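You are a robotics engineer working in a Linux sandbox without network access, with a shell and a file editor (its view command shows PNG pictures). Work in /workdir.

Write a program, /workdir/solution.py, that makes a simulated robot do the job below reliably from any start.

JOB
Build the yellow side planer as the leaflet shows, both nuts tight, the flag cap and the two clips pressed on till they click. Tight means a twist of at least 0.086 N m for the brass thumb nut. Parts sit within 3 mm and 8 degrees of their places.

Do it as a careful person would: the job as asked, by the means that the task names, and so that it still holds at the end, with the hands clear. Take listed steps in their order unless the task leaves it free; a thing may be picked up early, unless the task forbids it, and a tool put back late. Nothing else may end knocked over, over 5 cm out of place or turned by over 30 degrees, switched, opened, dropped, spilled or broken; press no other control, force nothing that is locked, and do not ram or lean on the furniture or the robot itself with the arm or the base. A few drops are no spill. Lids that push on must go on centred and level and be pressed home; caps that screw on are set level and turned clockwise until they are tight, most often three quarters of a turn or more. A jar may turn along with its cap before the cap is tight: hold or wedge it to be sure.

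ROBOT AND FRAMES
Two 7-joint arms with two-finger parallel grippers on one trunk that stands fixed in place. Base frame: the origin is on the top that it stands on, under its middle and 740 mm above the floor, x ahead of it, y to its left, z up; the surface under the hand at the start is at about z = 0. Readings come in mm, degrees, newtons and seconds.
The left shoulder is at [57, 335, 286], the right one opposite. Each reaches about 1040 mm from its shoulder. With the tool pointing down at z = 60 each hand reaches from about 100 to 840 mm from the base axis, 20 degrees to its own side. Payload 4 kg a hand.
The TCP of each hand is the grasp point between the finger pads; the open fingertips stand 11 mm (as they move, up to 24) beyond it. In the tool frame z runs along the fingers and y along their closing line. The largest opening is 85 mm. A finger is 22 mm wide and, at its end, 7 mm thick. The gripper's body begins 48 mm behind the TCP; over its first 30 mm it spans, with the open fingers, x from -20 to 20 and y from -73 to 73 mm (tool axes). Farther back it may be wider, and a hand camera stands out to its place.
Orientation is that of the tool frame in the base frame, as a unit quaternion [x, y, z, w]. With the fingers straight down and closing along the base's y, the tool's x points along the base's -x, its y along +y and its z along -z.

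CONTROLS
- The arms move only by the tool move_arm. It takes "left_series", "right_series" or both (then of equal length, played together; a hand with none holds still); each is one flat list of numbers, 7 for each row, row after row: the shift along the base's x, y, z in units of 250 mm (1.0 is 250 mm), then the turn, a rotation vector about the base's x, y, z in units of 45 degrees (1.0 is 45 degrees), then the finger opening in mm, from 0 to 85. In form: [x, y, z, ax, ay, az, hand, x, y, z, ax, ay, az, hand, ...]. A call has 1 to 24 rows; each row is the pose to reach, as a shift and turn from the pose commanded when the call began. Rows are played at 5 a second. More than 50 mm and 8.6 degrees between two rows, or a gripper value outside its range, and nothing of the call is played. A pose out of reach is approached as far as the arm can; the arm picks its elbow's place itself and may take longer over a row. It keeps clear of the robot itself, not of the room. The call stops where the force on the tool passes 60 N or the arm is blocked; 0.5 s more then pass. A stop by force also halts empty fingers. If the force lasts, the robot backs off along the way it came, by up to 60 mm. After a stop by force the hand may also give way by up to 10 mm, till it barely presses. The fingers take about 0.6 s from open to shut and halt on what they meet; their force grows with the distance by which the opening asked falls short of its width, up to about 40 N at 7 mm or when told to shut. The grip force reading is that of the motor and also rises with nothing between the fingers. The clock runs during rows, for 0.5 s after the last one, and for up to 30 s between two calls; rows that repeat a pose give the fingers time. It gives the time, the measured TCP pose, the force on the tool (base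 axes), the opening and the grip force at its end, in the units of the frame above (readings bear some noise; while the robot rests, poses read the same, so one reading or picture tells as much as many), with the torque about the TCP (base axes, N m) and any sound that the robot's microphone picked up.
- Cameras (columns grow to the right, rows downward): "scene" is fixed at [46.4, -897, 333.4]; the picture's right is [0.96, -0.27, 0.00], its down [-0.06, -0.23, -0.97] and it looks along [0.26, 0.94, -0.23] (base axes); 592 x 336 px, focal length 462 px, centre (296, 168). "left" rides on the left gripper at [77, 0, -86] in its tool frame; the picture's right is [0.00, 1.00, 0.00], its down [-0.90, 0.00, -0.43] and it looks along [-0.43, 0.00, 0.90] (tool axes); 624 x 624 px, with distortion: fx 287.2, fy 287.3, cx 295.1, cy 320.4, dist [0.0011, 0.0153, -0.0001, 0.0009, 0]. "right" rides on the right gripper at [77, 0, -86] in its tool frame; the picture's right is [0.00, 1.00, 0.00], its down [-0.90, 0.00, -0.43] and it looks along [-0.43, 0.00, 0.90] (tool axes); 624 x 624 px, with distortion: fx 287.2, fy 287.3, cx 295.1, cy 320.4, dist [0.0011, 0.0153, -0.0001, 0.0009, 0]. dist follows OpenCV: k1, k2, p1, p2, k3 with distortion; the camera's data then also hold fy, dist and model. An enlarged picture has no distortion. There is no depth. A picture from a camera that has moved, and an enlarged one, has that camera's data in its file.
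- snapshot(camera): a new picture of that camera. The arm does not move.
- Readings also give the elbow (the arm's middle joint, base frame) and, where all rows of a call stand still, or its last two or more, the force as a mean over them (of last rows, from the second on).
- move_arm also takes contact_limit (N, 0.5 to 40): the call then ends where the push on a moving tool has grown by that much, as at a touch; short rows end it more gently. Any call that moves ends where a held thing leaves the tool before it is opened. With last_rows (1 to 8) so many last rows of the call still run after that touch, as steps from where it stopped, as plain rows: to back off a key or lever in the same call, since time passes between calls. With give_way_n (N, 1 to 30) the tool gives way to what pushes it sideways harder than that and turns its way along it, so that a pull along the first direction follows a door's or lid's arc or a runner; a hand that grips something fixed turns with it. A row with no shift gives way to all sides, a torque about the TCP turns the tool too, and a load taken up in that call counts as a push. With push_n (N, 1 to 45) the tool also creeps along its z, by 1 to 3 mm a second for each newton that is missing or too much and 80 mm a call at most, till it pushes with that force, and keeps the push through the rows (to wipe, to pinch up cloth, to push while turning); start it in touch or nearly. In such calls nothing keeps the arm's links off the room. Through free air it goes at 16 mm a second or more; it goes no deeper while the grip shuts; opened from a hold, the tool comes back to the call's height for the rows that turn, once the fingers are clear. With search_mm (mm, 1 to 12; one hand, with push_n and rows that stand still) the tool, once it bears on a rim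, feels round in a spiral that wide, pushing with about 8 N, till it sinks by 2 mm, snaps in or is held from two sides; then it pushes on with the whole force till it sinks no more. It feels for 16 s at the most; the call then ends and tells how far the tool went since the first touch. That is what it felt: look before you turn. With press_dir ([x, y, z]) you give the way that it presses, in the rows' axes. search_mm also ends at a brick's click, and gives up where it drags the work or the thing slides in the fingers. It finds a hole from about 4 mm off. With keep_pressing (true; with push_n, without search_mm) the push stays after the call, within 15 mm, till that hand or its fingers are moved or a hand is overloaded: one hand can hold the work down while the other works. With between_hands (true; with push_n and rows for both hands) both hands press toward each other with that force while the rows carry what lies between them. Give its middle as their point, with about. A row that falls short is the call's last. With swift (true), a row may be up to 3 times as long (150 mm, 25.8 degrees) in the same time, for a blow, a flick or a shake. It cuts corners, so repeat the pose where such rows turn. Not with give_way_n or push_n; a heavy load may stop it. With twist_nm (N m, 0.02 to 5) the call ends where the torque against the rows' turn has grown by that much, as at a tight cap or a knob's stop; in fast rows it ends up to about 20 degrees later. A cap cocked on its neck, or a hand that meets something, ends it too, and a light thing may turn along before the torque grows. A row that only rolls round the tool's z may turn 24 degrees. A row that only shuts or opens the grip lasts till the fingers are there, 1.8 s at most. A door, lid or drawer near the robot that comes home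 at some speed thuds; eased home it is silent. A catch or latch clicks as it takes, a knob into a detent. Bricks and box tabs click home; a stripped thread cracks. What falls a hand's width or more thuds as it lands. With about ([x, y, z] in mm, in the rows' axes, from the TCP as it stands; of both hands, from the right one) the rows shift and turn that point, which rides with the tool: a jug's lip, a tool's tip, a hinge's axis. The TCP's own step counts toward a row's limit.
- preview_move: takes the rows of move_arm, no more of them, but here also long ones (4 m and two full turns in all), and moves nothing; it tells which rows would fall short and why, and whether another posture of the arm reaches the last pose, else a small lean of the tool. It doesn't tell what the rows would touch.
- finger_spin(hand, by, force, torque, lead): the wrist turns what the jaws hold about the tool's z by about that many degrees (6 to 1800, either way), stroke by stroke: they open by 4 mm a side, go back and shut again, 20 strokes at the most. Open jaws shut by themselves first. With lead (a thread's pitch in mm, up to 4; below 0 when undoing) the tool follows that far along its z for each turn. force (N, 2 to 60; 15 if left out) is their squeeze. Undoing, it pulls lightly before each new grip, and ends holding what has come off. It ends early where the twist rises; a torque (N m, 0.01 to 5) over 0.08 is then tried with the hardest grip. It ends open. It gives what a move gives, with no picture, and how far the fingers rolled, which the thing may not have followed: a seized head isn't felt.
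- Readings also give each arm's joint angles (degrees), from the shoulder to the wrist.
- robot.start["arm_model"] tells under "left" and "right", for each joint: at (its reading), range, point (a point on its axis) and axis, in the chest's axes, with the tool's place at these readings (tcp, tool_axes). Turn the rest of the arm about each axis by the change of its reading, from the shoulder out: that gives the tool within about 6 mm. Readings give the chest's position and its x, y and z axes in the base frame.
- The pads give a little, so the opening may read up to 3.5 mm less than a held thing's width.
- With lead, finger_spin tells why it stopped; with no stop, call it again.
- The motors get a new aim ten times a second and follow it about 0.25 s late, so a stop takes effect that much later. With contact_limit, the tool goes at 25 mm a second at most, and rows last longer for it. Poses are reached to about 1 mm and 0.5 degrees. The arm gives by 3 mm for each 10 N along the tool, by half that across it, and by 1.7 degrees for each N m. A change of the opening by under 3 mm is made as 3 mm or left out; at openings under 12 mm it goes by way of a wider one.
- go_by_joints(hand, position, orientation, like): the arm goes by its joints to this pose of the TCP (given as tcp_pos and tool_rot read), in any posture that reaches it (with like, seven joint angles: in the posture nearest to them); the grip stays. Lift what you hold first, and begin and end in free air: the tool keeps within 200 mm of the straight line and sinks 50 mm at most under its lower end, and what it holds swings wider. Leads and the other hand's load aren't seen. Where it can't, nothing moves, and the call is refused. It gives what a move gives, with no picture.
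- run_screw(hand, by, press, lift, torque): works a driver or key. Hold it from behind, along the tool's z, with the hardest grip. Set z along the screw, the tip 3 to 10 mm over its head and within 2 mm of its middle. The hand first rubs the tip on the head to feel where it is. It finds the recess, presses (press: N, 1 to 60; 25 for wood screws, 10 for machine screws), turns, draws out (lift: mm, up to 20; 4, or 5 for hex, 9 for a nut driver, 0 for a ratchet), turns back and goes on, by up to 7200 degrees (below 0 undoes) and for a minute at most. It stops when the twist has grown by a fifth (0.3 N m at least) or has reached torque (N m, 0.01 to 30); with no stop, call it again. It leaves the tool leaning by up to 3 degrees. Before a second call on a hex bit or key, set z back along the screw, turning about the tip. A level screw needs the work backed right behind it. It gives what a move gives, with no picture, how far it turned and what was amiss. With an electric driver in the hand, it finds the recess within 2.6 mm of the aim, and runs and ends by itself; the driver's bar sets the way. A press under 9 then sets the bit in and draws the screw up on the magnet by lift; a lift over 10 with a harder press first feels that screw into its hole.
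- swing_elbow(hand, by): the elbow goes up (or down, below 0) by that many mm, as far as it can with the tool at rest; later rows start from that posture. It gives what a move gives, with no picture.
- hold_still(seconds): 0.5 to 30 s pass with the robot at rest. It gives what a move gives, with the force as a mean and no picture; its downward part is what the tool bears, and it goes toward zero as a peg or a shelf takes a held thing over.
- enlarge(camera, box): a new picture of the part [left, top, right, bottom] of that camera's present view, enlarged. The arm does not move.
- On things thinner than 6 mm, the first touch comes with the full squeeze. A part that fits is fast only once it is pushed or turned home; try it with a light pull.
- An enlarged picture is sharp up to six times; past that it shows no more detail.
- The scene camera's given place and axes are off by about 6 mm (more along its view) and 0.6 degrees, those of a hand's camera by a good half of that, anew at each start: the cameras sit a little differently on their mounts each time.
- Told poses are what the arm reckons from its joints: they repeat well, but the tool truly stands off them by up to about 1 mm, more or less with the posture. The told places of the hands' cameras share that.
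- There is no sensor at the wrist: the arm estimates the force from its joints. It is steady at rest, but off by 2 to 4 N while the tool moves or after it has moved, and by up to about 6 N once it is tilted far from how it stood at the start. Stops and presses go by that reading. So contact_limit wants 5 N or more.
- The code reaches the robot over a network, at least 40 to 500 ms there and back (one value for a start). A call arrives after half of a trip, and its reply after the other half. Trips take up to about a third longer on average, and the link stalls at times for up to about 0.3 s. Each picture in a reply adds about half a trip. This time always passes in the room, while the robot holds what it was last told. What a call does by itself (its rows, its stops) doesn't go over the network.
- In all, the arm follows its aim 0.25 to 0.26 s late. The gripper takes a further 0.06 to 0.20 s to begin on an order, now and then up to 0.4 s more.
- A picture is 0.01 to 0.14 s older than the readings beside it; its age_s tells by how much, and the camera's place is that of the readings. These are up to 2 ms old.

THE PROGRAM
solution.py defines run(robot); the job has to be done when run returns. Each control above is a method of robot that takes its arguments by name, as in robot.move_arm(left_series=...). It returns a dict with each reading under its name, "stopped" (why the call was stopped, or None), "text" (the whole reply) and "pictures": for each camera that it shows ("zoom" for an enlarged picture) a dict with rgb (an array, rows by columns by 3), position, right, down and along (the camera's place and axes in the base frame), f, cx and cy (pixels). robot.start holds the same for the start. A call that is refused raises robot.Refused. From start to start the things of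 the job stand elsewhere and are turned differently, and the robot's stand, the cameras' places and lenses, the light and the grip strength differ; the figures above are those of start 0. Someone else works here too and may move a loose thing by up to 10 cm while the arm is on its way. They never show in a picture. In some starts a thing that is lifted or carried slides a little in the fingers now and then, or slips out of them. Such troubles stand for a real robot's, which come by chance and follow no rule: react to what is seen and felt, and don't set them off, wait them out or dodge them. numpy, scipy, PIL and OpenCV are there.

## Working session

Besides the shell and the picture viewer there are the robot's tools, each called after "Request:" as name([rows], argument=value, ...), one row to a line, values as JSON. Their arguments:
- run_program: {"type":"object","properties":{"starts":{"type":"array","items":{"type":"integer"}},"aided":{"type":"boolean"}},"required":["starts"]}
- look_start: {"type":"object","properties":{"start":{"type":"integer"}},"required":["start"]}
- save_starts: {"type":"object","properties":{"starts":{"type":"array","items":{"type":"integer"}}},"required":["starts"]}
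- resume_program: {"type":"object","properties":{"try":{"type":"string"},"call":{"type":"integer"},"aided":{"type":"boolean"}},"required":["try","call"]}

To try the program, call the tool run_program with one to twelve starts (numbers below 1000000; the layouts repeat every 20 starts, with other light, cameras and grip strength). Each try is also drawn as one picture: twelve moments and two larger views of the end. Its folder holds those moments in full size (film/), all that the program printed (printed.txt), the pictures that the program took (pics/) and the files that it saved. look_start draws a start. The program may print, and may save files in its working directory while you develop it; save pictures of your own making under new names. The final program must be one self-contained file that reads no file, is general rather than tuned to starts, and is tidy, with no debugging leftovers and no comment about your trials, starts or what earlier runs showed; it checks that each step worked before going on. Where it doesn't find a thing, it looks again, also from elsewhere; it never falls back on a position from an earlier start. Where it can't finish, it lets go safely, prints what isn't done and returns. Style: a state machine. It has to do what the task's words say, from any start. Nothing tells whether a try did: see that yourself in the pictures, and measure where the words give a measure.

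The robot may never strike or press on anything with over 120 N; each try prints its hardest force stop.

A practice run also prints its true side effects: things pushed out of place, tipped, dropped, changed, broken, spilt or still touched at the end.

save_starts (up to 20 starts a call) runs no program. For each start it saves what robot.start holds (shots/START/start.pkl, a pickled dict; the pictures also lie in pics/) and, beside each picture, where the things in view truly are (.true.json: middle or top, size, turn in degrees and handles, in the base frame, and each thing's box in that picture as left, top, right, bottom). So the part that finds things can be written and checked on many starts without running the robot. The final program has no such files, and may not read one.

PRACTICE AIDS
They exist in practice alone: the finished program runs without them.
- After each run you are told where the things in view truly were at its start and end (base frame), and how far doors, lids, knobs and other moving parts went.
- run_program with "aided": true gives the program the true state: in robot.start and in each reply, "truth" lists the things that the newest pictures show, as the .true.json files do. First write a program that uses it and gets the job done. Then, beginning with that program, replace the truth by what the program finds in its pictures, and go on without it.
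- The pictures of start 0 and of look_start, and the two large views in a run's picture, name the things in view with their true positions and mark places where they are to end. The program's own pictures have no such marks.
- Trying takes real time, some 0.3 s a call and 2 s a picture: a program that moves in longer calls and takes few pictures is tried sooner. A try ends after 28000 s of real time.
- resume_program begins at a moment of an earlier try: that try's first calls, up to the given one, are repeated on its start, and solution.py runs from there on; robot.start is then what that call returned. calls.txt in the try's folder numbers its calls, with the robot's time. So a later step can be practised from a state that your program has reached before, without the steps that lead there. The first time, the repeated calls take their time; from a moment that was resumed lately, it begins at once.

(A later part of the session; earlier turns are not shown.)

```bash
cd /workdir && cp -r src /tmp/src_039 && wc -l src/*.py solution.py && ls runs | tail -15 && grep -n "== \|\[RAKE\|^[A-Z_]*: " runs/039_start142/log.txt | head -120
```

```text
   207 src/a_geom.py
   140 src/b_parts.py
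   255 src/c_fit.py
   240 src/d_arm.py
   188 src/e_kinds.py
   177 src/f_world.py
   402 src/g_plan.py
   191 src/h_see.py
   328 src/i_eyes.py
   431 src/j_job.py
  2698 solution.py
  5257 total
038_start172
038_start176
038_start177
039_start142
039_start143
039_start145
039_start146
039_start150
039_start151
039_start153
039_start154
039_start155
039_start158
039_start159
039_start197
80:== slug[315.9 234.3  27. ] up[-0. -0.  1.] l c0.2 lean 0/0 w15/27 g0.0   20s
96:CARRY: the left arm was stopped: stopped in row 9 (left hand): the held thing left the tool; the commanded pose is now the measured one
116:== slug[136.6 205.8   9. ] up[-0.  0.  1.] r c0.7 lean 10/10 w15/27 g0.0   20s
144:== slug[117.2 207.8   9. ] up[ 0. -0.  1.] r c1.3 lean 10/10 w15/27 g0.0   23s
156:GRASP: the fingers did not shut on the slug
180:== slug[ 54.7 221.5   9. ] up[0. 0. 1.] r c2.5 lean 20/20 w15/27 g0.0   35s
197:CARRY: the right arm was stopped: stopped in row 8 (right hand): the held thing left the tool; the commanded pose is now the measured one
222:== slug[239.9   3.6  40. ] up[ 0. -0.  1.] l c0.1 lean 1/0 w15/27 g0.0   1s
250:== slug[120.8 241.1   9. ] up[ 0. -0.  1.] r c2.6 lean 20/20 w15/27 g0.0   16s
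280:== slug[348.2 100.9  25.7] up[-1.  0. -0.] l c5.7 lean 20/54 w15/27 g2.0 VIA [ 398.5 -118.6   19.8] up[-0.3  0.   1. ] skew 4s
281:== RAKE left c2.2 lean 0 by [-23.3  86.9] 5s
288:[RAKE #239 t770]
333:== slug[350.3 136.3  25.4] up[-1.  0. -0.] l c2.5 lean 0/0 w15/23 g2.0 VIA [ 404.3 -128.4   25.4] up[-1.  0.  0.] skew 7s
334:== RAKE left c1.9 lean 10 by [-23.3  86.9] 3s
340:[RAKE #289 t946]
388:== slug[351.1 162.6  25.6] up[-1. -0.  0.] l c3.7 lean 1/0 w18/23 g3.0 VIA [ 399.7 -111.7   25.4] up[-1.  0.  0.]  10s
389:== RAKE left c1.8 lean 0 by [-45.  -77.9] 2s
395:[RAKE #344 t1156]
423:== slug[350.5 148.7  25.4] up[-1. -0. -0.] l c2.8 lean 0/0 w15/23 g2.0 VIA [ 404.3 -128.4   25.4] up[-1.  0.  0.] skew 7s
424:== RAKE left c1.9 lean 10 by [-23.3  86.9] 3s
430:[RAKE #373 t1252]
482:== slug[351.3 172.6  27.5] up[-1.  -0.   0.3] l c5.3 lean 10/10 w18/26 g4.2 VIA [ 395.2 -112.9   25.4] up[-1.  0.  0.] skew 16s
483:== RAKE left c1.8 lean 10 by [-45.   77.9] 3s
491:== slug[351.6 172.2  25.4] up[-1.  0. -0.] l c3.8 lean 0/0 w18/23 g3.0 VIA [ 395.2 -112.9   25.4] up[-1.  0.  0.]  10s
492:== RAKE left c1.9 lean 10 by [-45.   77.9] 3s
496:[RAKE #436 t1505]
523:== slug[351.9 185.4  25.4] up[-1.  0. -0.] l c4.1 lean 0/0 w18/30 g4.0 VIA [ 395.3 -128.5   25.4] up[-1.  0.  0.] skew 9s
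524:== RAKE left c1.9 lean 0 by [-23.3 -86.9] 3s
530:[RAKE #464 t1601]
565:== slug[351.5 142.3  25.4] up[-1. -0. -0.] l c7.6 lean 30/44 w15/23 g2.8 VIA [ 398.6 -122.8   19.8] up[-0.3  0.   1. ] skew 5s
572:== slug[352.4 142.   25.4] up[-1.  0.  0.] l c3.2 lean 0/0 w15/27 g2.5 VIA [ 392.  -116.2   25.4] up[-1.  0.  0.] skew 9s
595:== slug[ 399.8 -120.7   25.5] up[-1.  0.  0.] r c2.6 lean 20/54 w15/27 g0.0 VIA [ 398.5 -118.6   19.8] up[-0.3  0.   1. ]  2s
621:== slug[ 399.8 -120.7   27. ] up[0. 0. 1.] r c0.1 lean 0/0 w15/27 g0.0   0s
649:== long foam [259.  185.7  27. ] up[ 0. -0.  1.] l c1.2 lean 10/10 w49/61 g0.0   1s
678:== short foam[129.2 121.1   9.1] up[-0. -0.  1.] r c0.8 lean 0/0 w49/61 g0.4   1s
720:== cover[407.2 153.9  33.3] up[0. 0. 1.] l c0.5 lean 0/0 w10/22 g0.0   0s
751:== tow arm[ 445.7 -279.6   47.3] up[0. 0. 1.] r c0.0 lean 0/0 w12/24 g0.0   0s
781:== tail brack[ 450.  -396.1   32.9] up[ 0. -0.  1.] r c0.3 lean 0/0 w12/30 g0.0   0s
809:== thumb nut[ 373.4 -200.1   24.3] up[-0. -0.  1.] r c0.4 lean 0/0 w18/30 g0.2   2s
869:== thumb nut[ 111.9 -255.2    6.3] up[ 0. -0.  1.] r c4.2 lean 45/45 w18/30 g0.9 VIA [399.5 119.3  18. ] up[0. 0. 1.]  11s
896:== thumb nut[399.5 119.3  24.2] up[0. 0. 1.] l c0.3 lean 0/0 w18/30 g0.2   1s
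958:== flag[ 326.2 -343.7   29.5] up[-0.  0.  1.] r c0.6 lean 1/0 w16/28 g0.2   0s
988:== flag cap[ 178.8 -239.5   24. ] up[0. 0. 1.] l c1.3 lean 10/10 w14/26 g0.2   3s
1024:== red clip[ 134.1 -161.6    7.2] up[-1.  0. -0.] l c4.4 lean 32/60 w15/33 g0.2   0s
1059:== blue clip[ 176.2 -423.8   25.5] up[-1. -0. -0.] r c1.4 lean 18/20 w15/27 g0.2 VIA [402.6 123.9  25.9] up[-1.  0.  0.]  1s
1084:== blue clip[384.5 134.3  25.9] up[-1.  0.  0.] r c3.8 lean 37/53 w15/27 g0.2   1s
```

```bash
cd /workdir && cat src/j_job.py
```

```text
# ---------------------------------------------------------------- the job, as a state machine

class State(enum.Enum):
    FIND_HULL = enum.auto()
    CALIBRATE = enum.auto()
    SURVEY = enum.auto()
    CHOOSE = enum.auto()
    APPROACH = enum.auto()
    RAKE = enum.auto()
    GRASP = enum.auto()
    CARRY = enum.auto()
    SET_ASIDE = enum.auto()
    INSERT = enum.auto()
    SCREW = enum.auto()
    PRESS = enum.auto()
    PUSH = enum.auto()
    RELEASE = enum.auto()
    INSPECT = enum.auto()
    RECOVER = enum.auto()
    FINISH = enum.auto()
    END = enum.auto()


MISREADINGS = ValueError, cv2.error, QhullError        # what a picture that shows nothing usable can lead to
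PATIENCE = 15               # setbacks that one step may have
INSPECTIONS = 3             # at most, before the cover and at the end
RAKES = 6                   # at most, in one step
TOUCH, PULL, FIRM, HARDEST_PRESS = 8.0, 12.0, 18.0, 52.0        # N
TIGHT = 0.18                # N m
THREAD_PITCH = 0.8
NUT_GRIP = 16.0, 24.0       # the openings with which a nut is held and let go
LOOK_FROM = 55.0            # how far above a grip the hand stops for a close look
NEXT = {"set": State.RELEASE, "screw": State.SCREW, "press": State.PRESS}
RETRIES = [(0, 0), (0, 0), (1.2, 0), (-1.2, 0), (0, 1.2), (0, -1.2), (2.4, 0), (-2.4, 0)]


class Job:
    """Each state is the method of its name, and returns the next state."""

    def __init__(self, robot):
        self.link = Link(robot)
        self.arms = [Arm(self.link, name) for name in ("left", "right")]
        self.world = World()
        self.planners = [Planner(self.world, self.arms, slack) for slack in (0, 1, 1.7)]
        self.planner, self.router = self.planners[:2]       # one plans a pick, and a slacker one what follows it
        self.crew = Crew(self.planners)
        self.eyes = Eyes(self.crew)
        self.calibrated = False
        self.plan = None
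        self.held = None            # the held part's pose in the tool's frame
        self.seat = None            # where it is going, as the working arm tells it
        self.barred = []
        self.inspections = collections.Counter()
        self.rakes = collections.Counter()
        self.setbacks = collections.Counter()

    def run(self, state=State.FIND_HULL):
        while state is not State.END:
            try:
                state = getattr(self, state.name.lower())()
            except (Setback, *MISREADINGS) as setback:
                print(f"{state.name}: {setback}")
                state = State.RECOVER if self.patient() else State.FINISH

    def patient(self):
        """Counts a setback against the present step, and tells whether to go on with it."""
        step = next(iter(self.world.todo), None)
        self.setbacks[step] += 1
        return self.setbacks[step] <= PATIENCE

    def find_hull(self):
        self.world.set_board(levelled(self.eyes.find_hull()))
        return State.CALIBRATE

    def calibrate(self):
        hulls = [self.eyes.calibrate(arm) for arm in self.arms]
        self.world.set_board(on_board(hulls[1]))
        for arm, hull in zip(self.arms, hulls):
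            arm.offset = self.world.board[:3, 3] - hull[:3, 3]
            arm.aim = shift(*arm.offset) @ arm.aim
        self.calibrated = True
        return State.SURVEY

    def survey(self):
        self.eyes.survey()
        return State.CHOOSE

    def choose(self):
        world = self.world
        for step, thing in itertools.product(world.todo, list(world.loose)):
            if step.kind is world.todo[0].kind and step.way == "set" and thing in world.loose and world.is_on(step, thing):
                world.loose.remove(thing)
                world.build_in(step, world.seat(step, thing.pose))
        step = next(iter(world.todo), None)
        if (step is None or step.kind is COVER) and self.inspections[step] < INSPECTIONS:
            return State.INSPECT
        if step is None:
            return State.FINISH
        things = [thing for thing in world.loose if thing.kind is step.kind]
        if not things:
            world.loose = []
            raise Setback(f"no {step.kind.name} is to be seen")
        for self.planner, self.router in zip(self.planners, self.planners[1:]):
            plan = self.planner.choose(things, step, self.barred)
            if not (plan and plan.grip.sound) and self.rakes[step] < RAKES and self.planner is self.planners[0]:
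                plan = next(filter(None, (self.router.raking(thing, self.barred) for thing in things)), plan)
            if plan:
                self.plan = plan
                return State.APPROACH
        self.barred = []
        self.eyes.doubts += things
        raise Setback(f"the {step.kind.name} lies where no hand can take it")

    def approach(self):
        plan, world = self.plan, self.world
        arm, thing = plan.arm, plan.thing
        pick = thing.pose @ plan.grip.taking
        self.barred.append((arm, pick))
        if arm.opening > max(60, plan.opening):
            arm.set_opening(plan.opening)
        if np.linalg.norm(step_between(arm.aim, raised(pick, LOOK_FROM))) > 25:
            self.crew.travel(arm, pick, plan.joints)
        arm.opening = plan.opening
        arm.move(raised(pick, LOOK_FROM), raised(pick, LOOK_FROM))
        seen = self.eyes.confirm(arm, thing)
        if seen is None:
            self.eyes.doubts.append(thing)
            raise Setback(f"the {thing.kind.name} is not where it was seen")
        self.barred.pop()
        plan.thing = world.loose[world.loose.index(thing)] = seen
        change = np.linalg.norm(step_between(pick, plan.thing.pose @ plan.grip.taking))
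        cost, opening = (self.router if plan.grip.rakes else self.planner).pick_cost(plan.thing, plan.grip)
        if change > (9 if cost < np.inf else 1):
            return State.CHOOSE if self.patient() else State.FINISH
        arm.opening = plan.opening = opening if cost < np.inf else plan.opening
        return State.RAKE if plan.grip.rakes else State.GRASP

    def rake(self):
        """Slides a part that lies too cramped for a sound grip along, between the open fingers."""
        plan = self.plan
        arm, astride = plan.arm, plan.thing.pose @ plan.grip.tool
        self.barred.append((arm, astride))
        self.rakes[self.world.todo[0]] += 1
        arm.move(raised(astride, LOOK_FROM - 10))
        if not arm.feel(astride, TOUCH, step=5):
            arm.feel(shift(*plan.goal.pose[:2, 3] - plan.thing.pose[:2, 3]) @ arm.aim, TOUCH, step=5)
        arm.move(raised(arm.aim, LOOK_FROM), step=15)
        self.world.loose.remove(plan.thing)
        return State.SURVEY

    def grasp(self):
        plan, world = self.plan, self.world
        arm, thing, grip = plan.arm, plan.thing, plan.grip
        pick = thing.pose @ grip.taking
        self.barred.append((arm, pick))
        arm.move(raised(pick, LOOK_FROM - 10))
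        if arm.feel(pick, TOUCH + 2, step=5) and arm.tool[2, 3] > pick[2, 3] + 2:
            raise Setback(f"the fingers met something on their way down to the {thing.kind.name}")
        miss = (inv(arm.tool) @ pick)[:3, 3] * (1, 0, 1)
        arm.set_opening(grip.width - thing.kind.squeeze)
        if not self.holding():
            arm.set_opening(plan.opening)
            self.eyes.doubts.append(thing)
            raise Setback(f"the fingers did not shut on the {thing.kind.name}")
        world.loose.remove(thing)
        self.link.snapped = False
        self.held = shift(*miss) @ inv(grip.tool)
        if plan.goal.step and world.is_on(plan.goal.step, thing):
            self.seat = shift(*thing.pose[:2, 3] - plan.goal.pose[:2, 3]) @ plan.goal.pose
            return NEXT[plan.goal.step.way]
        arm.move(raised(arm.aim, LIFT), step=8)
        return State.CARRY

    def holding(self):
        arm, width = self.plan.arm, self.plan.grip.width
        return 0.72 * width < arm.width < width + 4 and arm.reading("finger_force") > 0.9

    def look_in_hand(self):
        """Measures the held part's pose; returns the grip as it really is."""
        plan = self.plan
        if not self.holding():
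            raise Setback(f"the {plan.thing.kind.name} has slipped out of the fingers")
        fit = self.eyes.in_hand(plan.arm, plan.thing.kind, self.held)
        if fit.support > 0.5:
            self.held = fit.pose
        return Grip(inv(self.held), inv(self.held), plan.grip.width)

    def carry(self):
        plan = self.plan
        arm, grip = plan.arm, self.look_in_hand()
        for goal in self.router.goals_for(plan, grip):
            way = self.router.carriage(arm, arm.joints, arm.aim, plan.thing, grip, goal)
            if way:
                plan.goal = goal
                arm.follow(way)
                return State.INSERT if goal.step else State.SET_ASIDE
        self.put_down()
        raise Setback(f"the {plan.thing.kind.name} can be set nowhere as it is held")

    def put_down(self):
        """Lowers what is held onto whatever is under it, and lets go."""
        arm = self.plan.arm
        lowest = self.plan.thing.kind.shape.lowest(arm.tool @ self.held)
        arm.feel(raised(arm.aim, -max(1.0, lowest)), TOUCH - 2, step=5)
        self.let_go()

    def let_go(self):
        arm = self.plan.arm
        arm.set_opening(self.plan.grip.width + 8)
        self.held = None
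        arm.move(raised(arm.aim, LOOK_FROM - 10), step=15)

    def set_aside(self):
        plan = self.plan
        grip = self.look_in_hand()
        place, early = plan.goal.pose @ grip.tool, self.router.place_cost(plan.thing, grip, plan.goal)[1]
        plan.arm.move(raised(place, early + 6), step=8)
        plan.arm.feel(raised(place, early or -plan.thing.kind.overshoot), TOUCH - 2)
        self.let_go()
        self.world.loose.append(Thing(plan.thing.kind, plan.goal.landing))
        return State.CHOOSE if self.patient() else State.FINISH

    def insert(self):
        plan, world = self.plan, self.world
        arm, kind, step = plan.arm, plan.thing.kind, plan.goal.step
        for offset in RETRIES:
            self.link.snapped = False
            hull = self.look_at_base()
            grip = self.look_in_hand()
            plan.goal.pose = world.seat(step, plan.goal.pose)
            self.seat = hull @ inv(world.hull.pose) @ plan.goal.pose
            cost, early = self.router.place_cost(plan.thing, grip, plan.goal)
            if cost == np.inf:
                break
            place = self.seat @ grip.tool
            across = place[:3, 1] * (1, 1, 0)
            place = shift(*offset[0] * np.cross(across, EZ) + offset[1] * across) @ place
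            arm.move(raised(place, kind.engages + HOVER), raised(place, kind.engages + 4), step=8)
            if self.lower(raised(place, early or -kind.overshoot), early):
                return NEXT[step.way]
            arm.move(raised(arm.aim, place[2, 3] - arm.aim[2, 3] + kind.engages + HOVER), step=8)
        print(f"INSERT: the {kind.name} did not go on; it is taken anew")
        plan.goal = Goal(plan.thing.pose)
        return State.CARRY if self.patient() else State.FINISH

    def lower(self, goal, early):
        """Lowers the held part gently, then firmly, then feeling round. Tells whether it has found its seat."""
        arm, kind, step = self.plan.arm, self.plan.thing.kind, self.plan.goal.step
        centred = np.hypot(*apply(inv(self.held), (0, 0, fingertip(arm.width) - 5))[:2]) < 12
        enough = max(step.leeway, kind.drops + 1.2)
        arm.feel(goal, TOUCH)
        height = self.height()
        for _ in range(3):
            if not centred and step.leeway + early < height < kind.engages - 4:
                arm.stir(FIRM)
                arm.feel(goal, 0.6 * FIRM)
                height = self.height()
        if height > step.leeway + early and centred and not kind.gentle:
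            arm.feel(goal, FIRM)
            height = self.height()
        if height > enough and centred and not kind.gentle:
            arm.search()
            height = self.height()
        return height <= enough

    def height(self):
        """How far above its seat the held part is seen; infinite if it is askew."""
        self.look_in_hand()
        T = self.plan.arm.tool @ self.held
        return self.plan.thing.kind.height(T, self.seat) if np.linalg.norm(step_between(self.seat, T)[3:]) < 6 else np.inf

    def look_at_base(self):
        """The hull's pose as the working arm tells it. A held cover hides the hull, and is taken aside for that."""
        arm, kind = self.plan.arm, self.plan.thing.kind
        hover = arm.aim
        if kind is COVER:
            arm.move(raised(hover, 30), shift(90, 0, 30) @ hover)
        hull = self.eyes.base(arm, [(kind.shape, arm.tool @ self.held)])
        if kind is COVER:
            arm.move(raised(hover, 30), hover)
        return hull

    def screw(self):
        arm = self.plan.arm
        shut, wide = NUT_GRIP
        nut = (arm.tool @ self.held)[:3, 3]
        left = nut[2] - self.seat[2, 3]
        lowest = pose(swing(arm.aim[:3, 2], -EZ) @ arm.aim[:3, :3], nut + EZ * (1.8 + fingertip(shut) - left))

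        def at(roll, strokes):
            return raised(lowest, max(0.0, left - THREAD_PITCH * strokes / 5)) @ turn(EZ, roll)

        arm.play([shift(*nut) @ turn(-EZ, roll) @ shift(*-nut) @ arm.aim for roll in np.linspace(0, STROKE, 5)[1:]], [shut] * 4)
        arm.set_opening(wide)
        self.held = None
        arm.move(at(STROKE, 0))
        rolls = np.array([1, -1, -3, -3, -1, 1, 3, 3]) * STROKE / 3
        openings = [wide] * 3 + [shut] * 4 + [wide]
        loose, done = min(30.0, left / THREAD_PITCH * 180 / STROKE - 8), 0     # strokes: while the nut is sure to run free, and made
        while done + 3 <= loose and not arm.play([at(roll, done + k) for k in range(3) for roll in rolls], openings * 3)["stopped"]:
            done += 3
        tight = 0
        for k in range(done, 70):
            arm.opening = wide
            arm.move(at(-STROKE, k))
            reply = self.link.call("finger_spin", hand=arm.name, by=2 * STROKE, force=15, torque=TIGHT, lead=THREAD_PITCH)
            arm.aim, arm.opening = arm.tool, arm.width
            if "nothing" in str(reply["stopped"]):
                break
            if "twist" in str(reply["stopped"]):
                tight += 2
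            else:       # a second stroke means that the twist rose, and that the hardest grip slid on the nut
                tight = tight + 1 if float(reply.get("strokes", 1)) > 1 else 0
            if tight >= 4:
                return State.RELEASE
        raise Setback("the nut did not get tight")

    def press(self):
        """Presses the held part home. Where it slides in the fingers before it clicks, it is left on its peg."""
        arm = self.plan.arm
        left = (arm.tool @ self.held)[2, 3] - self.seat[2, 3]
        if self.bear_down(max(left, 1.2) + 1.5):
            return State.RELEASE
        on_peg = arm.aim
        if arm.feel(raised(on_peg, 7.5), PULL):        # it is fast, though nothing was heard
            return State.RELEASE
        arm.feel(on_peg, TOUCH)
        return State.PUSH

    def push(self):
        """Presses the part home from above, with the shut fingers."""
        arm, step = self.plan.arm, self.plan.goal.step
        self.let_go()
        tool, joints = self.planner.pushing(arm, step.kind, self.seat)
        self.crew.travel(arm, tool, joints)
        arm.opening = 0.0
        arm.move(raised(tool, LOOK_FROM), raised(tool, LOOK_FROM))
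        self.find_seat()
        tool = shift(*self.seat[:2, 3] - tool[:2, 3]) @ tool
        arm.move(raised(tool, 12), step=15)
        if not arm.feel(raised(tool, -6), TOUCH) or not self.bear_down(step.leeway):
            arm.move(raised(arm.aim, LOOK_FROM), step=15)
            raise Setback(f"the {step.kind.name} did not click")
        arm.move(raised(arm.aim, 4))
        return State.RELEASE

    def bear_down(self, depth):
        """Presses ever harder, till the part clicks or the hand has sunk by the depth, and eases off. Tells whether it clicked."""
        arm = self.plan.arm
        start, resting = arm.aim, arm.reading("ft_force")[2]
        for by in np.arange(2.5, 36, 2.5):
            if self.link.snapped or start[2, 3] - arm.tool[2, 3] > depth or arm.reading("ft_force")[2] - resting > HARDEST_PRESS:
                break
            if arm.play([raised(start, 1.2 - by)] + [raised(start, -by)] * 2)["stopped"]:
                break
        arm.play(line(arm.aim, raised(start, arm.tool[2, 3] - start[2, 3] - 1), 5, 5))
        return self.link.snapped

    def find_seat(self):
        """Measures anew where the seat is, with the part on it."""
        step = self.plan.goal.step
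        hull = self.eyes.base(self.plan.arm, [(step.kind.shape, self.seat)])
        self.seat = hull @ inv(self.world.hull.pose) @ self.world.seat(step, self.seat)

    def release(self):
        plan, world = self.plan, self.world
        arm, step = plan.arm, plan.goal.step
        self.let_go()
        if step.way != "set":
            self.find_seat()
        seen = self.eyes.near_seat(arm, step.kind, self.seat)
        if seen is None:
            raise Setback(f"the {step.kind.name} is not on its seat")
        if not is_home(seen, self.seat):
            print(f"RELEASE: the {step.kind.name} is caught above its seat; it is taken anew")
            world.loose.append(seen)
            return State.CHOOSE if self.patient() else State.FINISH
        world.build_in(step, world.seat(step, self.seat))
        self.barred = []
        return State.CHOOSE

    def inspect(self):
        """Looks over what the cover is about to hide or, at the end, over the parts on top."""
        world, arm = self.world, self.plan.arm
        stage = next(iter(world.todo), None)
        self.inspections[stage] += 1
        if not self.crew.hover(arm, looking_down(*world.hull.pose[:2, 3], 190)):
            raise Setback(f"the {arm.name} arm does not reach over the hull")
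        hull = self.eyes.base(arm)
        amiss = [step for step, seat in world.seats.items() if (stage or step.way == "press")
                 and not is_home(self.eyes.near_seat(arm, step.kind, hull @ seat, world.built[step]), hull @ seat)]
        for step in amiss:
            world.take_out(step)
        if amiss:
            raise Setback("no longer on its seat: " + ", ".join(step.kind.name for step in amiss))
        self.inspections[stage] = INSPECTIONS
        return State.CHOOSE

    def recover(self):
        for arm in self.arms:
            arm.aim = arm.tool
        if self.held is not None and self.holding():
            self.plan.arm.move(raised(self.plan.arm.aim, LIFT), step=8)
            return State.CARRY
        self.unhand()
        return State.SURVEY if self.calibrated else State.FIND_HULL

    def unhand(self):
        """Opens fingers that are shut on nothing, or on something that they do not carry."""
        self.held = None
        if self.plan and self.plan.arm.opening < self.plan.grip.width:
            self.plan.arm.set_opening(max(self.plan.arm.width, self.plan.grip.width) + 8)

    def finish(self):
        with contextlib.suppress(Setback):
            if self.held is not None and self.holding():
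                self.put_down()
        with contextlib.suppress(Setback):
            self.unhand()
        for arm in self.arms:
            with contextlib.suppress(Setback):
                self.crew.park(arm)
        todo = [step.kind.name for step in self.world.todo]
        print("Not done: " + ", ".join(todo) if todo else "The planer is built.")
        return State.END


def run(robot):
    Job(robot).run()
```

```bash
cd /workdir && cat src/g_plan.py
```

```text
# ---------------------------------------------------------------- planning a pick and its place

LOOK_HEIGHT = 110.0         # how far the arm has to be free to rise over a grip
TRAVEL_HEIGHT = 215.0       # of an empty hand
LIFT = 25.0                 # how far a part is lifted before it is looked at
HOVER = 15.0                # how far above its first touch a part arrives
STROKE = 30.0               # how far the hand rolls to either side as it turns a nut
WALLS = (730.0, 570.0)      # x and y that the arms stay short of
BONE = 48.0                 # the arms' radius
MAST = np.r_[[(0, 0, 25, 58), (35, 0, 100, 45), (-35, 0, 100, 50)], np.linspace((-5, 0, 120, 32), (-190, 0, 760, 32), 17)]
OWN_COLUMN = np.array([(0, 0, z, 57) for z in range(0, 201, 25)] + [(0, 0, 245, 60), (0, 0, 285, 66)], float)
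OTHER_COLUMN = np.r_[OWN_COLUMN[:-2], [(0, 0, 245, 72), (0, 0, 285, 82)]]


@dataclass(eq=False)
class Goal:
    """Where a part is to be set."""
    pose: np.ndarray
    step: Step = None           # None for a stopover
    cost: float = 0.0
    landing: np.ndarray = None  # where it comes to rest

    def __post_init__(self):
        self.landing = self.pose if self.landing is None else self.landing

    @property
    def engages(self):
        return self.step.kind.engages if self.step else 0.0

    @property
    def stroke(self):
        return STROKE if self.step and self.step.way == "screw" else 0.0

    def suits(self, grip):
        """Whether a part in that grip can be set here, for all that the tool's lean tells."""
        place = self.pose @ grip.tool
        centred = not self.stroke or np.hypot(*grip.tool[:2, 3]) < 2
        return centred and lean(place) <= (self.step.kind.steepest if self.step else 55) and abs(place[2, 1]) < 0.05


@dataclass(eq=False)
class Plan:
    arm: Arm
    thing: Thing
    grip: Grip
    goal: Goal
    opening: float              # of the fingers as they come down
    joints: np.ndarray          # at the grip
    cost: float


def lean(tool):
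    return float(np.degrees(np.arccos(np.clip(-tool[2, 2], -1, 1))))


def rights(rest, thing):
    """Whether the thing would be more upright in that rest."""
    return rest[2, 2] > thing.pose[2, 2] + 0.5


def looking_down(x, y, z, yaw=0.0):
    return shift(x, y, z) @ turn(EZ, yaw) @ UPSIDE_DOWN


def parked(arm):
    """Joint angles that keep an arm high and out of the other one's way."""
    return arm.chain.signs * (20 if arm.chain.shoulder[1] > 0 else -50, -8, 0, 75, 0, 100, 0)


class Planner:
    """Finds grips and ways. With slack it keeps smaller margins: a part never sits in the fingers quite as planned."""

    def __init__(self, world, arms, slack=0):
        self.world = world
        self.arms = arms
        self.slack = slack
        self.balls = {}             # for each arm, the rest of the robot
        for arm, other in (arms, arms[::-1]):
            columns = [column + np.r_[a.chain.shoulder[:2], 0, 0] for a, column in ((arm, OWN_COLUMN), (other, OTHER_COLUMN))]
            bones = other.chain.bones(parked(other))
            hand = apply(other.chain.forward(parked(other))[0], [(0, 0, -110), (0, 0, -30)])
            self.balls[arm] = np.vstack([MAST, *columns, np.c_[bones, np.full(len(bones), BONE)], np.c_[hand, (105, 80)]])

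    def leeway(self, arm, joints):
        """By how much the arm and its hand keep farther from the robot and the walls than they have to."""
        bones, balls = arm.chain.bones(joints), self.balls[arm]
        hand = apply(arm.chain.forward(joints)[0], hand_outline(50))
        near = np.r_[balls, np.c_[bones[:5], np.full(5, BONE)]]
        near = near[np.linalg.norm(near[:, :3] - hand.mean(axis=0), axis=1) < near[:, 3] + 180]
        return min((cdist(bones[3:], balls[:, :3]) - balls[:, 3]).min() - BONE - 10,
                   (cdist(hand, near[:, :3]) - near[:, 3]).min(initial=50) - 8,
                   (WALLS - bones[:, :2]).min() - BONE, (WALLS - hand[:, :2]).min())

    def fits(self, arm, joints, pillars):
        """Whether the arm keeps clear of the robot and the room."""
        bones = arm.chain.bones(joints)[3:]
        needs = np.full(len(bones), BONE + 10 - 6 * self.slack)
        return self.leeway(arm, joints) > -3 * self.slack and spare_room(pillars, bones, needs) >= 0

    def postures(self, arm, tool, pillars):
        """The joints, the easiest first, with which the arm reaches a pose and fits there."""
        for _, rough in arm.chain.postures(tool):
            joints = arm.chain.follow(rough, tool, 4)
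            if arm.chain.strain(joints) < np.inf and self.fits(arm, joints, pillars):
                yield joints

    def glide(self, arm, joints, poses, pillars):
        """The joints after rows through the poses, or None if the arm would not get through."""
        for k, goal in enumerate(poses):
            before, joints = joints, arm.chain.follow(joints, goal)
            if np.abs(joints - before).max() > 22 + 4 * self.slack or arm.chain.spare(joints).min() < 3.5 - 2 * self.slack:
                return None
            if (len(poses) - 1 - k) % 2 == 0 and not self.fits(arm, joints, pillars):
                return None
        return joints

    def above(self, arm, joints, tool):
        """The pose and joints to which the arm can rise straight up, to the height at which it travels."""
        pillars = self.world.pillars()
        for higher in line(tool, raised(tool, TRAVEL_HEIGHT - tool[2, 3]), 20, 5) if tool[2, 3] < TRAVEL_HEIGHT - 5 else ():
            next_joints = self.glide(arm, joints, [higher], pillars)
            if next_joints is None:
                break
            tool, joints = higher, next_joints
        return tool, joints

    def passable(self, arm, joints, end):
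        """Whether an arm with an empty hand can go straight from some joint angles to others."""
        pillars = self.world.pillars()
        return all(self.fits(arm, between, pillars) and hand_room(pillars, raised(arm.chain.forward(between)[0], -15), 60) >= 0
                   for between in np.linspace(joints, end, int(np.abs(end - joints).max() / 6) + 3)[1:-1])

    def route(self, arm, joints, start, goal, pillars, load):
        """A low way up from the start, across, and down to the goal: its poses and the last joints, or None."""
        points = np.vstack([hand_probes(30)[0][::5], load])
        needs = np.full(len(points), 12.0)
        for height in max(start[2, 3], goal[2, 3]) + np.arange(0, 180, 20):
            first, last = (raised(T, height - T[2, 3]) for T in (start, goal))
            if min(spare_room(pillars, apply(T, points), needs) for T in (first, last)) < 0:
                continue
            up = line(start, first, 25, 5)
            lifted = self.glide(arm, joints, up, pillars)
            if lifted is None:
                return None
            ends = sorted(arm.chain.postures(last), key=lambda entry: entry[0] + np.linalg.norm(entry[1] - lifted) / 60)
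            ways = [self.sweep(arm.chain, lifted, end, first, last) for _, end in ends[:2]] + [line(first, last, 25, 5)]
            too_low = False
            for across in ways:
                if any(spare_room(pillars, apply(T, points), needs) < 0 for T in across):
                    too_low = True
                    continue
                rest = across + line(last, goal, 25, 5)
                arrived = self.glide(arm, lifted, rest, pillars)
                if arrived is not None:
                    return up + rest, arrived
            if not too_low:
                return None
        return None

    @staticmethod
    def sweep(chain, joints, end, first, last):
        """Level poses from first to last, near the way that the joints would take the tool."""
        count = int(np.abs(end - joints).max() / 3) + 1
        poses = [chain.forward(joints + (end - joints) * k / count)[0] for k in range(count + 1)]
        slips = step_between(poses[0], first), step_between(poses[-1], last)
        kept = [first]
        for k, T in enumerate(poses[1:], 1):
            T = nudged(T, slips[0] * (1 - k / count) + slips[1] * k / count)
            T[2, 3] = last[2, 3]
            if k == count or np.linalg.norm(step_between(kept[-1], T) / (25, 25, 25, 5, 5, 5)) > 0.55:
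                kept += line(kept[-1], T, 30, 6)
        return kept[1:]

    def pick_cost(self, thing, grip):
        """What speaks against taking the thing so, and the opening to come down with."""
        tool = thing.pose @ grip.taking
        others = self.world.pillars(without=thing)
        shut = hand_room(others, tool, grip.width)
        best = (np.inf, 0.0)
        for gap in (6.0, 4.0, 9.0, 2.5, 12.0) if shut >= 0 else ():
            opening = grip.width + 2 * gap
            spare = min(shut + 2, hand_room(others, tool, opening) + 1, hand_room(thing.pillars, tool, opening) + 1.5)
            if spare >= 2 - self.slack:
                best = min(best, (max(0.0, 4.5 - spare) * 0.3 + abs(gap - 6) * 0.05, opening))
            if best[0] < 0.2:
                break
        return best

    def place_cost(self, thing, grip, goal):
        """What speaks against setting the thing down so, and how far above the goal it has to be let go."""
        others = self.world.pillars(without=thing)
        for early in np.arange(0, (thing.kind.drops if goal.step else 5) + 0.5):
            tool = raised(goal.pose @ grip.tool, early)
            spare = min(hand_room(others, tool @ turn(EZ, roll), grip.width + gap)
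                        for gap in (0, 8) for roll in np.arange(-goal.stroke, goal.stroke + 1, 15))
            if spare >= 0:
                return 0.2 * early + 0.1 * max(0.0, 2 - spare), early
        return (2.0, early) if spare >= -0.8 * self.slack else (np.inf, 0.0)

    def carriage(self, arm, joints, start, thing, grip, goal):
        """The poses that carry a held thing from the start to over its goal, or None if it could not be set there."""
        place, pillars = goal.pose @ grip.tool, self.world.pillars(without=thing)
        hover = raised(place, goal.engages + HOVER)
        way = self.route(arm, joints, start, hover, pillars, apply(inv(grip.tool), thing.kind.shape.skin(6.0)))
        end = way and self.glide(arm, way[1], line(hover, place, 25, 5), pillars)
        return way[0] if end is not None and abs(end[6]) + goal.stroke < 168 + 4 * self.slack else None

    def pushing(self, arm, kind, seat):
        """An upright pose in which the shut fingers touch the top of a seated part, and the joints for it."""
        pillars, yaw = self.world.pillars(), yaw_of(arm.aim @ UPSIDE_DOWN)
        for by in (0, 30, -30, 60, -60, 90, -90, 135, -135, 180):
            tool = looking_down(*apply(seat, (0, 0, kind.shape.top + fingertip(0))), yaw + by)
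            for joints in self.postures(arm, tool, pillars) if hand_room(pillars, tool, 0) >= 0 else ():
                if self.glide(arm, joints, line(tool, raised(tool, LOOK_HEIGHT), 25, 5), pillars) is not None:
                    return tool, joints
        raise Setback(f"the {arm.name} arm does not reach over the {kind.name}")

    def seats(self, step):
        return [Goal(self.world.seat(step) @ turn(EZ, 360 * k / step.kind.symmetry), step) for k in range(step.kind.symmetry)]

    def free_spots(self, thing, count=3):
        """Places on the board with much room around them, for the thing to be set down and taken anew."""
        pillars = [p for p in self.world.pillars(without=thing) if p.high[2] > BOARD_TOP + 2]
        grid = apply(self.world.board, [(x, y, 3) for x in range(-75, 136, 15) for y in range(-315, 316, 15)])
        room = np.min([p.gap(grid) for p in pillars], axis=0)
        size = thing.kind.shape.size / 2
        bases = cdist(grid[:, :2], [arm.chain.shoulder[:2] for arm in self.arms]).min(axis=1)
        worth = np.minimum(room - size, 55) - np.abs(bases - 400) / 6
        spots = []
        for k in np.argsort(-worth):
            if len(spots) < count and room[k] > size + 8 and all(np.linalg.norm(grid[k] - s) > 80 for s in spots):
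                spots.append(grid[k])
        return spots

    def stopovers(self, thing, rests):
        """Goals at which the thing lies on a free spot in one of those rests, or tips into one that is more upright than it is."""
        def laid(T):
            T = T @ shift(*-thing.kind.shape.middle)
            return raised(T, BOARD_TOP - thing.kind.shape.lowest(T))

        goals = []
        for (rank, spot), (order, rest) in itertools.product(enumerate(self.free_spots(thing)), enumerate(rests)):
            tips = thing.kind.tips[:None if rest is UPRIGHT else 2] if rights(rest, thing) else (0,)
            for tip, yaw in itertools.product(tips, range(0, 360, 30)):
                T = shift(*spot) @ turn(EZ, yaw) @ rest
                goals.append(Goal(laid(T @ turn(EY, tip)), cost=0.3 * rank + 0.5 * order + tip / 40, landing=laid(T)))
        return goals

    def raking(self, thing, barred):
        """The plan to rake the thing over level ground to where it has more room, or None."""
        relief, level = Relief(self.world, without=thing), thing.kind.shape.lowest(thing.pose)
        higher = [p for p in self.world.pillars(without=thing) if p.high[2] > level + 2]
        columns = [(0, 0, 0)] + [arm.chain.shoulder * (1, 1, 0) for arm in self.arms]

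        def tightness(by):
            at = thing.middle[None] * (1, 1, 0) + by
            return np.linalg.norm(np.minimum(np.r_[[p.gap(at)[0] - 45 for p in higher], cdist(at, columns)[0] - 170], 0))

        def snags(by):
            return np.sum(np.abs(relief.under(thing.skin + by, level) - level) > 2)

        def goals(way):
            return [Goal(shift(*way * far) @ thing.pose, cost=tightness(way * far) / 15) for far in (50, 90)
                    if tightness(way * far) < tightness(0) - 10 and not snags(way * far)
                    and all(snags(way * by) <= snags(0) for by in range(5, far, 5))]

        plans = [Search(self, thing, goals(way), barred, thing.kind.straddles(thing.pose, way)).run() for way in ring(0, 0, 0, 1, 24)]
        return min(filter(None, plans), key=lambda plan: plan.cost, default=None)

    def goals_for(self, plan, grip):
        """The goals to try for a thing that is held so: the planned one, like ones, then any stopover."""
        thing, planned = plan.thing, plan.goal
        like = self.seats(planned.step) if planned.step else []
        like.sort(key=lambda goal: -goal.pose[:3, 0] @ planned.pose[:3, 0])
        aside = self.stopovers(thing, thing.kind.rests) + [Goal(thing.pose)]
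        aside.sort(key=lambda goal: goal.cost + np.linalg.norm(step_between(planned.pose, goal.pose)[3:]) / 30)
        for goal in [planned] + like[1:] + aside:
            if lean(goal.pose @ grip.tool) < 68 and self.place_cost(thing, grip, goal)[0] < np.inf:
                yield goal

    def choose(self, things, step, barred):
        """The plan for one of some like things. One that has fallen on the hull goes first."""
        hull = self.world.hull.pillars[0]
        fallen = [thing for thing in things if hull.gap(thing.middle[None] * (1, 1, 0))[0] < 0]
        for group in (fallen, things):
            direct = [Search(self, thing, self.seats(step), barred).run() for thing in group] if len(group) > 1 else []
            plan = min(filter(None, direct), key=lambda plan: plan.cost, default=None)
            plan = plan or next(filter(None, (self.plan(thing, step, barred) for thing in group)), None)
            if plan:
                return plan
        return None

    def plan(self, thing, step, barred):
        """How to take the thing to its seat or else to a stopover: one from which it gets there, or one that brings it nearer to that."""
        kind, seats = thing.kind, self.seats(step)

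        def righted(thing):
            return self.stopovers(thing, [rest for rest in kind.rests if rights(rest, thing)])

        def leads_to(goals_of, dearest=6.0):
            @functools.cache
            def accepts(goal):
                moved = Thing(kind, goal.landing)
                with self.world.supposing(thing, moved):
                    return Search(self, moved, goals_of(moved), dearest=dearest).run() is not None
            return accepts

        def stopover(goals, accepts=None):
            plans = (Search(self, thing, goals, barred, kind.grips(thing.pose, cramped), accepts).run() for cramped in (False, True))
            return next(filter(None, plans), None)

        direct = Search(self, thing, seats, barred).run()
        if direct and direct.cost < 5:
            return direct
        onward = self.stopovers(thing, [rest for rest in kind.rests if kind.symmetry != ROUND or rest is UPRIGHT])
        if direct:      # an awkward one gives way to two much easier ones
            easier = leads_to(lambda _: seats, direct.cost - 3)
            return Search(self, thing, onward, barred, None, easier, direct.cost - 1.5).run() or direct
        alike = self.stopovers(thing, [rest for rest in kind.rests if abs(rest[2, 2] - thing.pose[2, 2]) <= 0.5])
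        return (stopover(onward, leads_to(lambda _: seats)) or stopover(righted(thing))
                or righted(thing) and stopover(alike, leads_to(righted)) or stopover(alike))


class Search:
    """Finds the cheapest way to take a thing and set it at one of some goals. The dear checks come last.

    `barred` lists arms with tool poses at which a pick has failed.
    """

    def __init__(self, planner, thing, goals, barred=(), grips=None, accepts=None, dearest=14.0):
        self.planner, self.thing, self.goals, self.barred = planner, thing, goals, barred
        self.grips, self.accepts, self.dearest = grips or thing.kind.grips(thing.pose), accepts, dearest
        self.pillars = planner.world.pillars(without=thing)
        self.queue, self.order = [], itertools.count()
        self.known, self.failures = {}, collections.Counter()

    def push(self, cost, stage, *arguments):
        if cost < self.dearest:
            heapq.heappush(self.queue, (cost, next(self.order), stage, arguments))

    def recall(self, what, tool, find):
        key = what, np.round(tool[:3] * (50, 50, 50, 2)).astype(int).tobytes()
            self.known[key] = find()

    def strain(self, arm, tool):
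        return self.recall(arm, tool, lambda: min([entry[0] for entry in arm.chain.postures(tool)], default=np.inf))

    def run(self):
        for grip in self.grips if self.goals else ():
            pick = self.thing.pose @ grip.taking
            if any(goal.suits(grip) for goal in self.goals[::1 if len(self.goals) < 30 else 12]):
                for arm in self.planner.arms:
                    self.push(grip.cost + (lean(pick) / 35) ** 2 + 4 * abs(pick[2, 1]), self.reach_pick, arm, grip, pick)
        while self.queue and self.failures.total() < 200:
            cost, _, stage, arguments = heapq.heappop(self.queue)
            plan = stage(cost, *arguments)
            if plan:
                return plan
        return None

    def reach_pick(self, cost, arm, grip, pick):
        if not any(arm is other and np.linalg.norm(step_between(pick, T)) < 12 for other, T in self.barred):
            far = max(0.0, np.linalg.norm(pick[:2, 3] - arm.chain.shoulder[:2]) - 480) / 200
            self.push(cost + self.strain(arm, pick) + far, self.clear_pick, arm, grip, pick)

    def clear_pick(self, cost, arm, grip, pick):
        extra, opening = self.recall("pick", pick, lambda: self.planner.pick_cost(self.thing, grip))
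        self.push(cost + extra, self.stand_at_pick, arm, grip, pick, opening)

    def stand_at_pick(self, cost, arm, grip, pick, opening):
        up = line(pick, raised(pick, LOOK_HEIGHT), 25, 5)
        ways = ((joints, self.planner.glide(arm, joints, up, self.pillars)) for joints in self.planner.postures(arm, pick, self.pillars))
        for rank, (joints, risen) in enumerate(itertools.islice((way for way in ways if way[1] is not None), 2)):
            tight = max(0.0, 20 - min(self.planner.leeway(arm, joints), self.planner.leeway(arm, risen))) / 8
            for goal in self.goals:
                if goal.suits(grip):
                    turned = np.linalg.norm(step_between(self.thing.pose, goal.pose)[3:])
                    extra = 0.5 * rank + tight + goal.cost + (lean(goal.pose @ grip.tool) / 50) ** 2 + turned / 400
                    self.push(cost + extra, self.clear_place, Plan(arm, self.thing, grip, goal, opening, joints, cost))

    def clear_place(self, cost, plan):
        place = plan.goal.pose @ plan.grip.tool
        if self.strain(plan.arm, place) < np.inf:
            extra = self.recall("place", place, lambda: self.planner.place_cost(self.thing, plan.grip, plan.goal)[0])
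            self.push(cost + self.strain(plan.arm, place) + extra, self.confirm, plan)

    def confirm(self, cost, plan):
        arm, grip, goal = plan.arm, plan.grip, plan.goal
        marks = (arm, grip), (arm, goal, round(yaw_of(goal.pose @ grip.tool @ UPSIDE_DOWN) / 30))
        if max(self.failures[mark] for mark in marks) >= 3 or self.accepts and not self.accepts(goal):
            return None
        pick = self.thing.pose @ grip.taking
        joints = arm.chain.follow(plan.joints, raised(pick, LIFT), 3)
        if self.planner.carriage(arm, joints, raised(pick, LIFT), self.thing, grip, goal) is None:
            self.failures.update(marks)
            return None
        plan.cost = cost
        return plan
```

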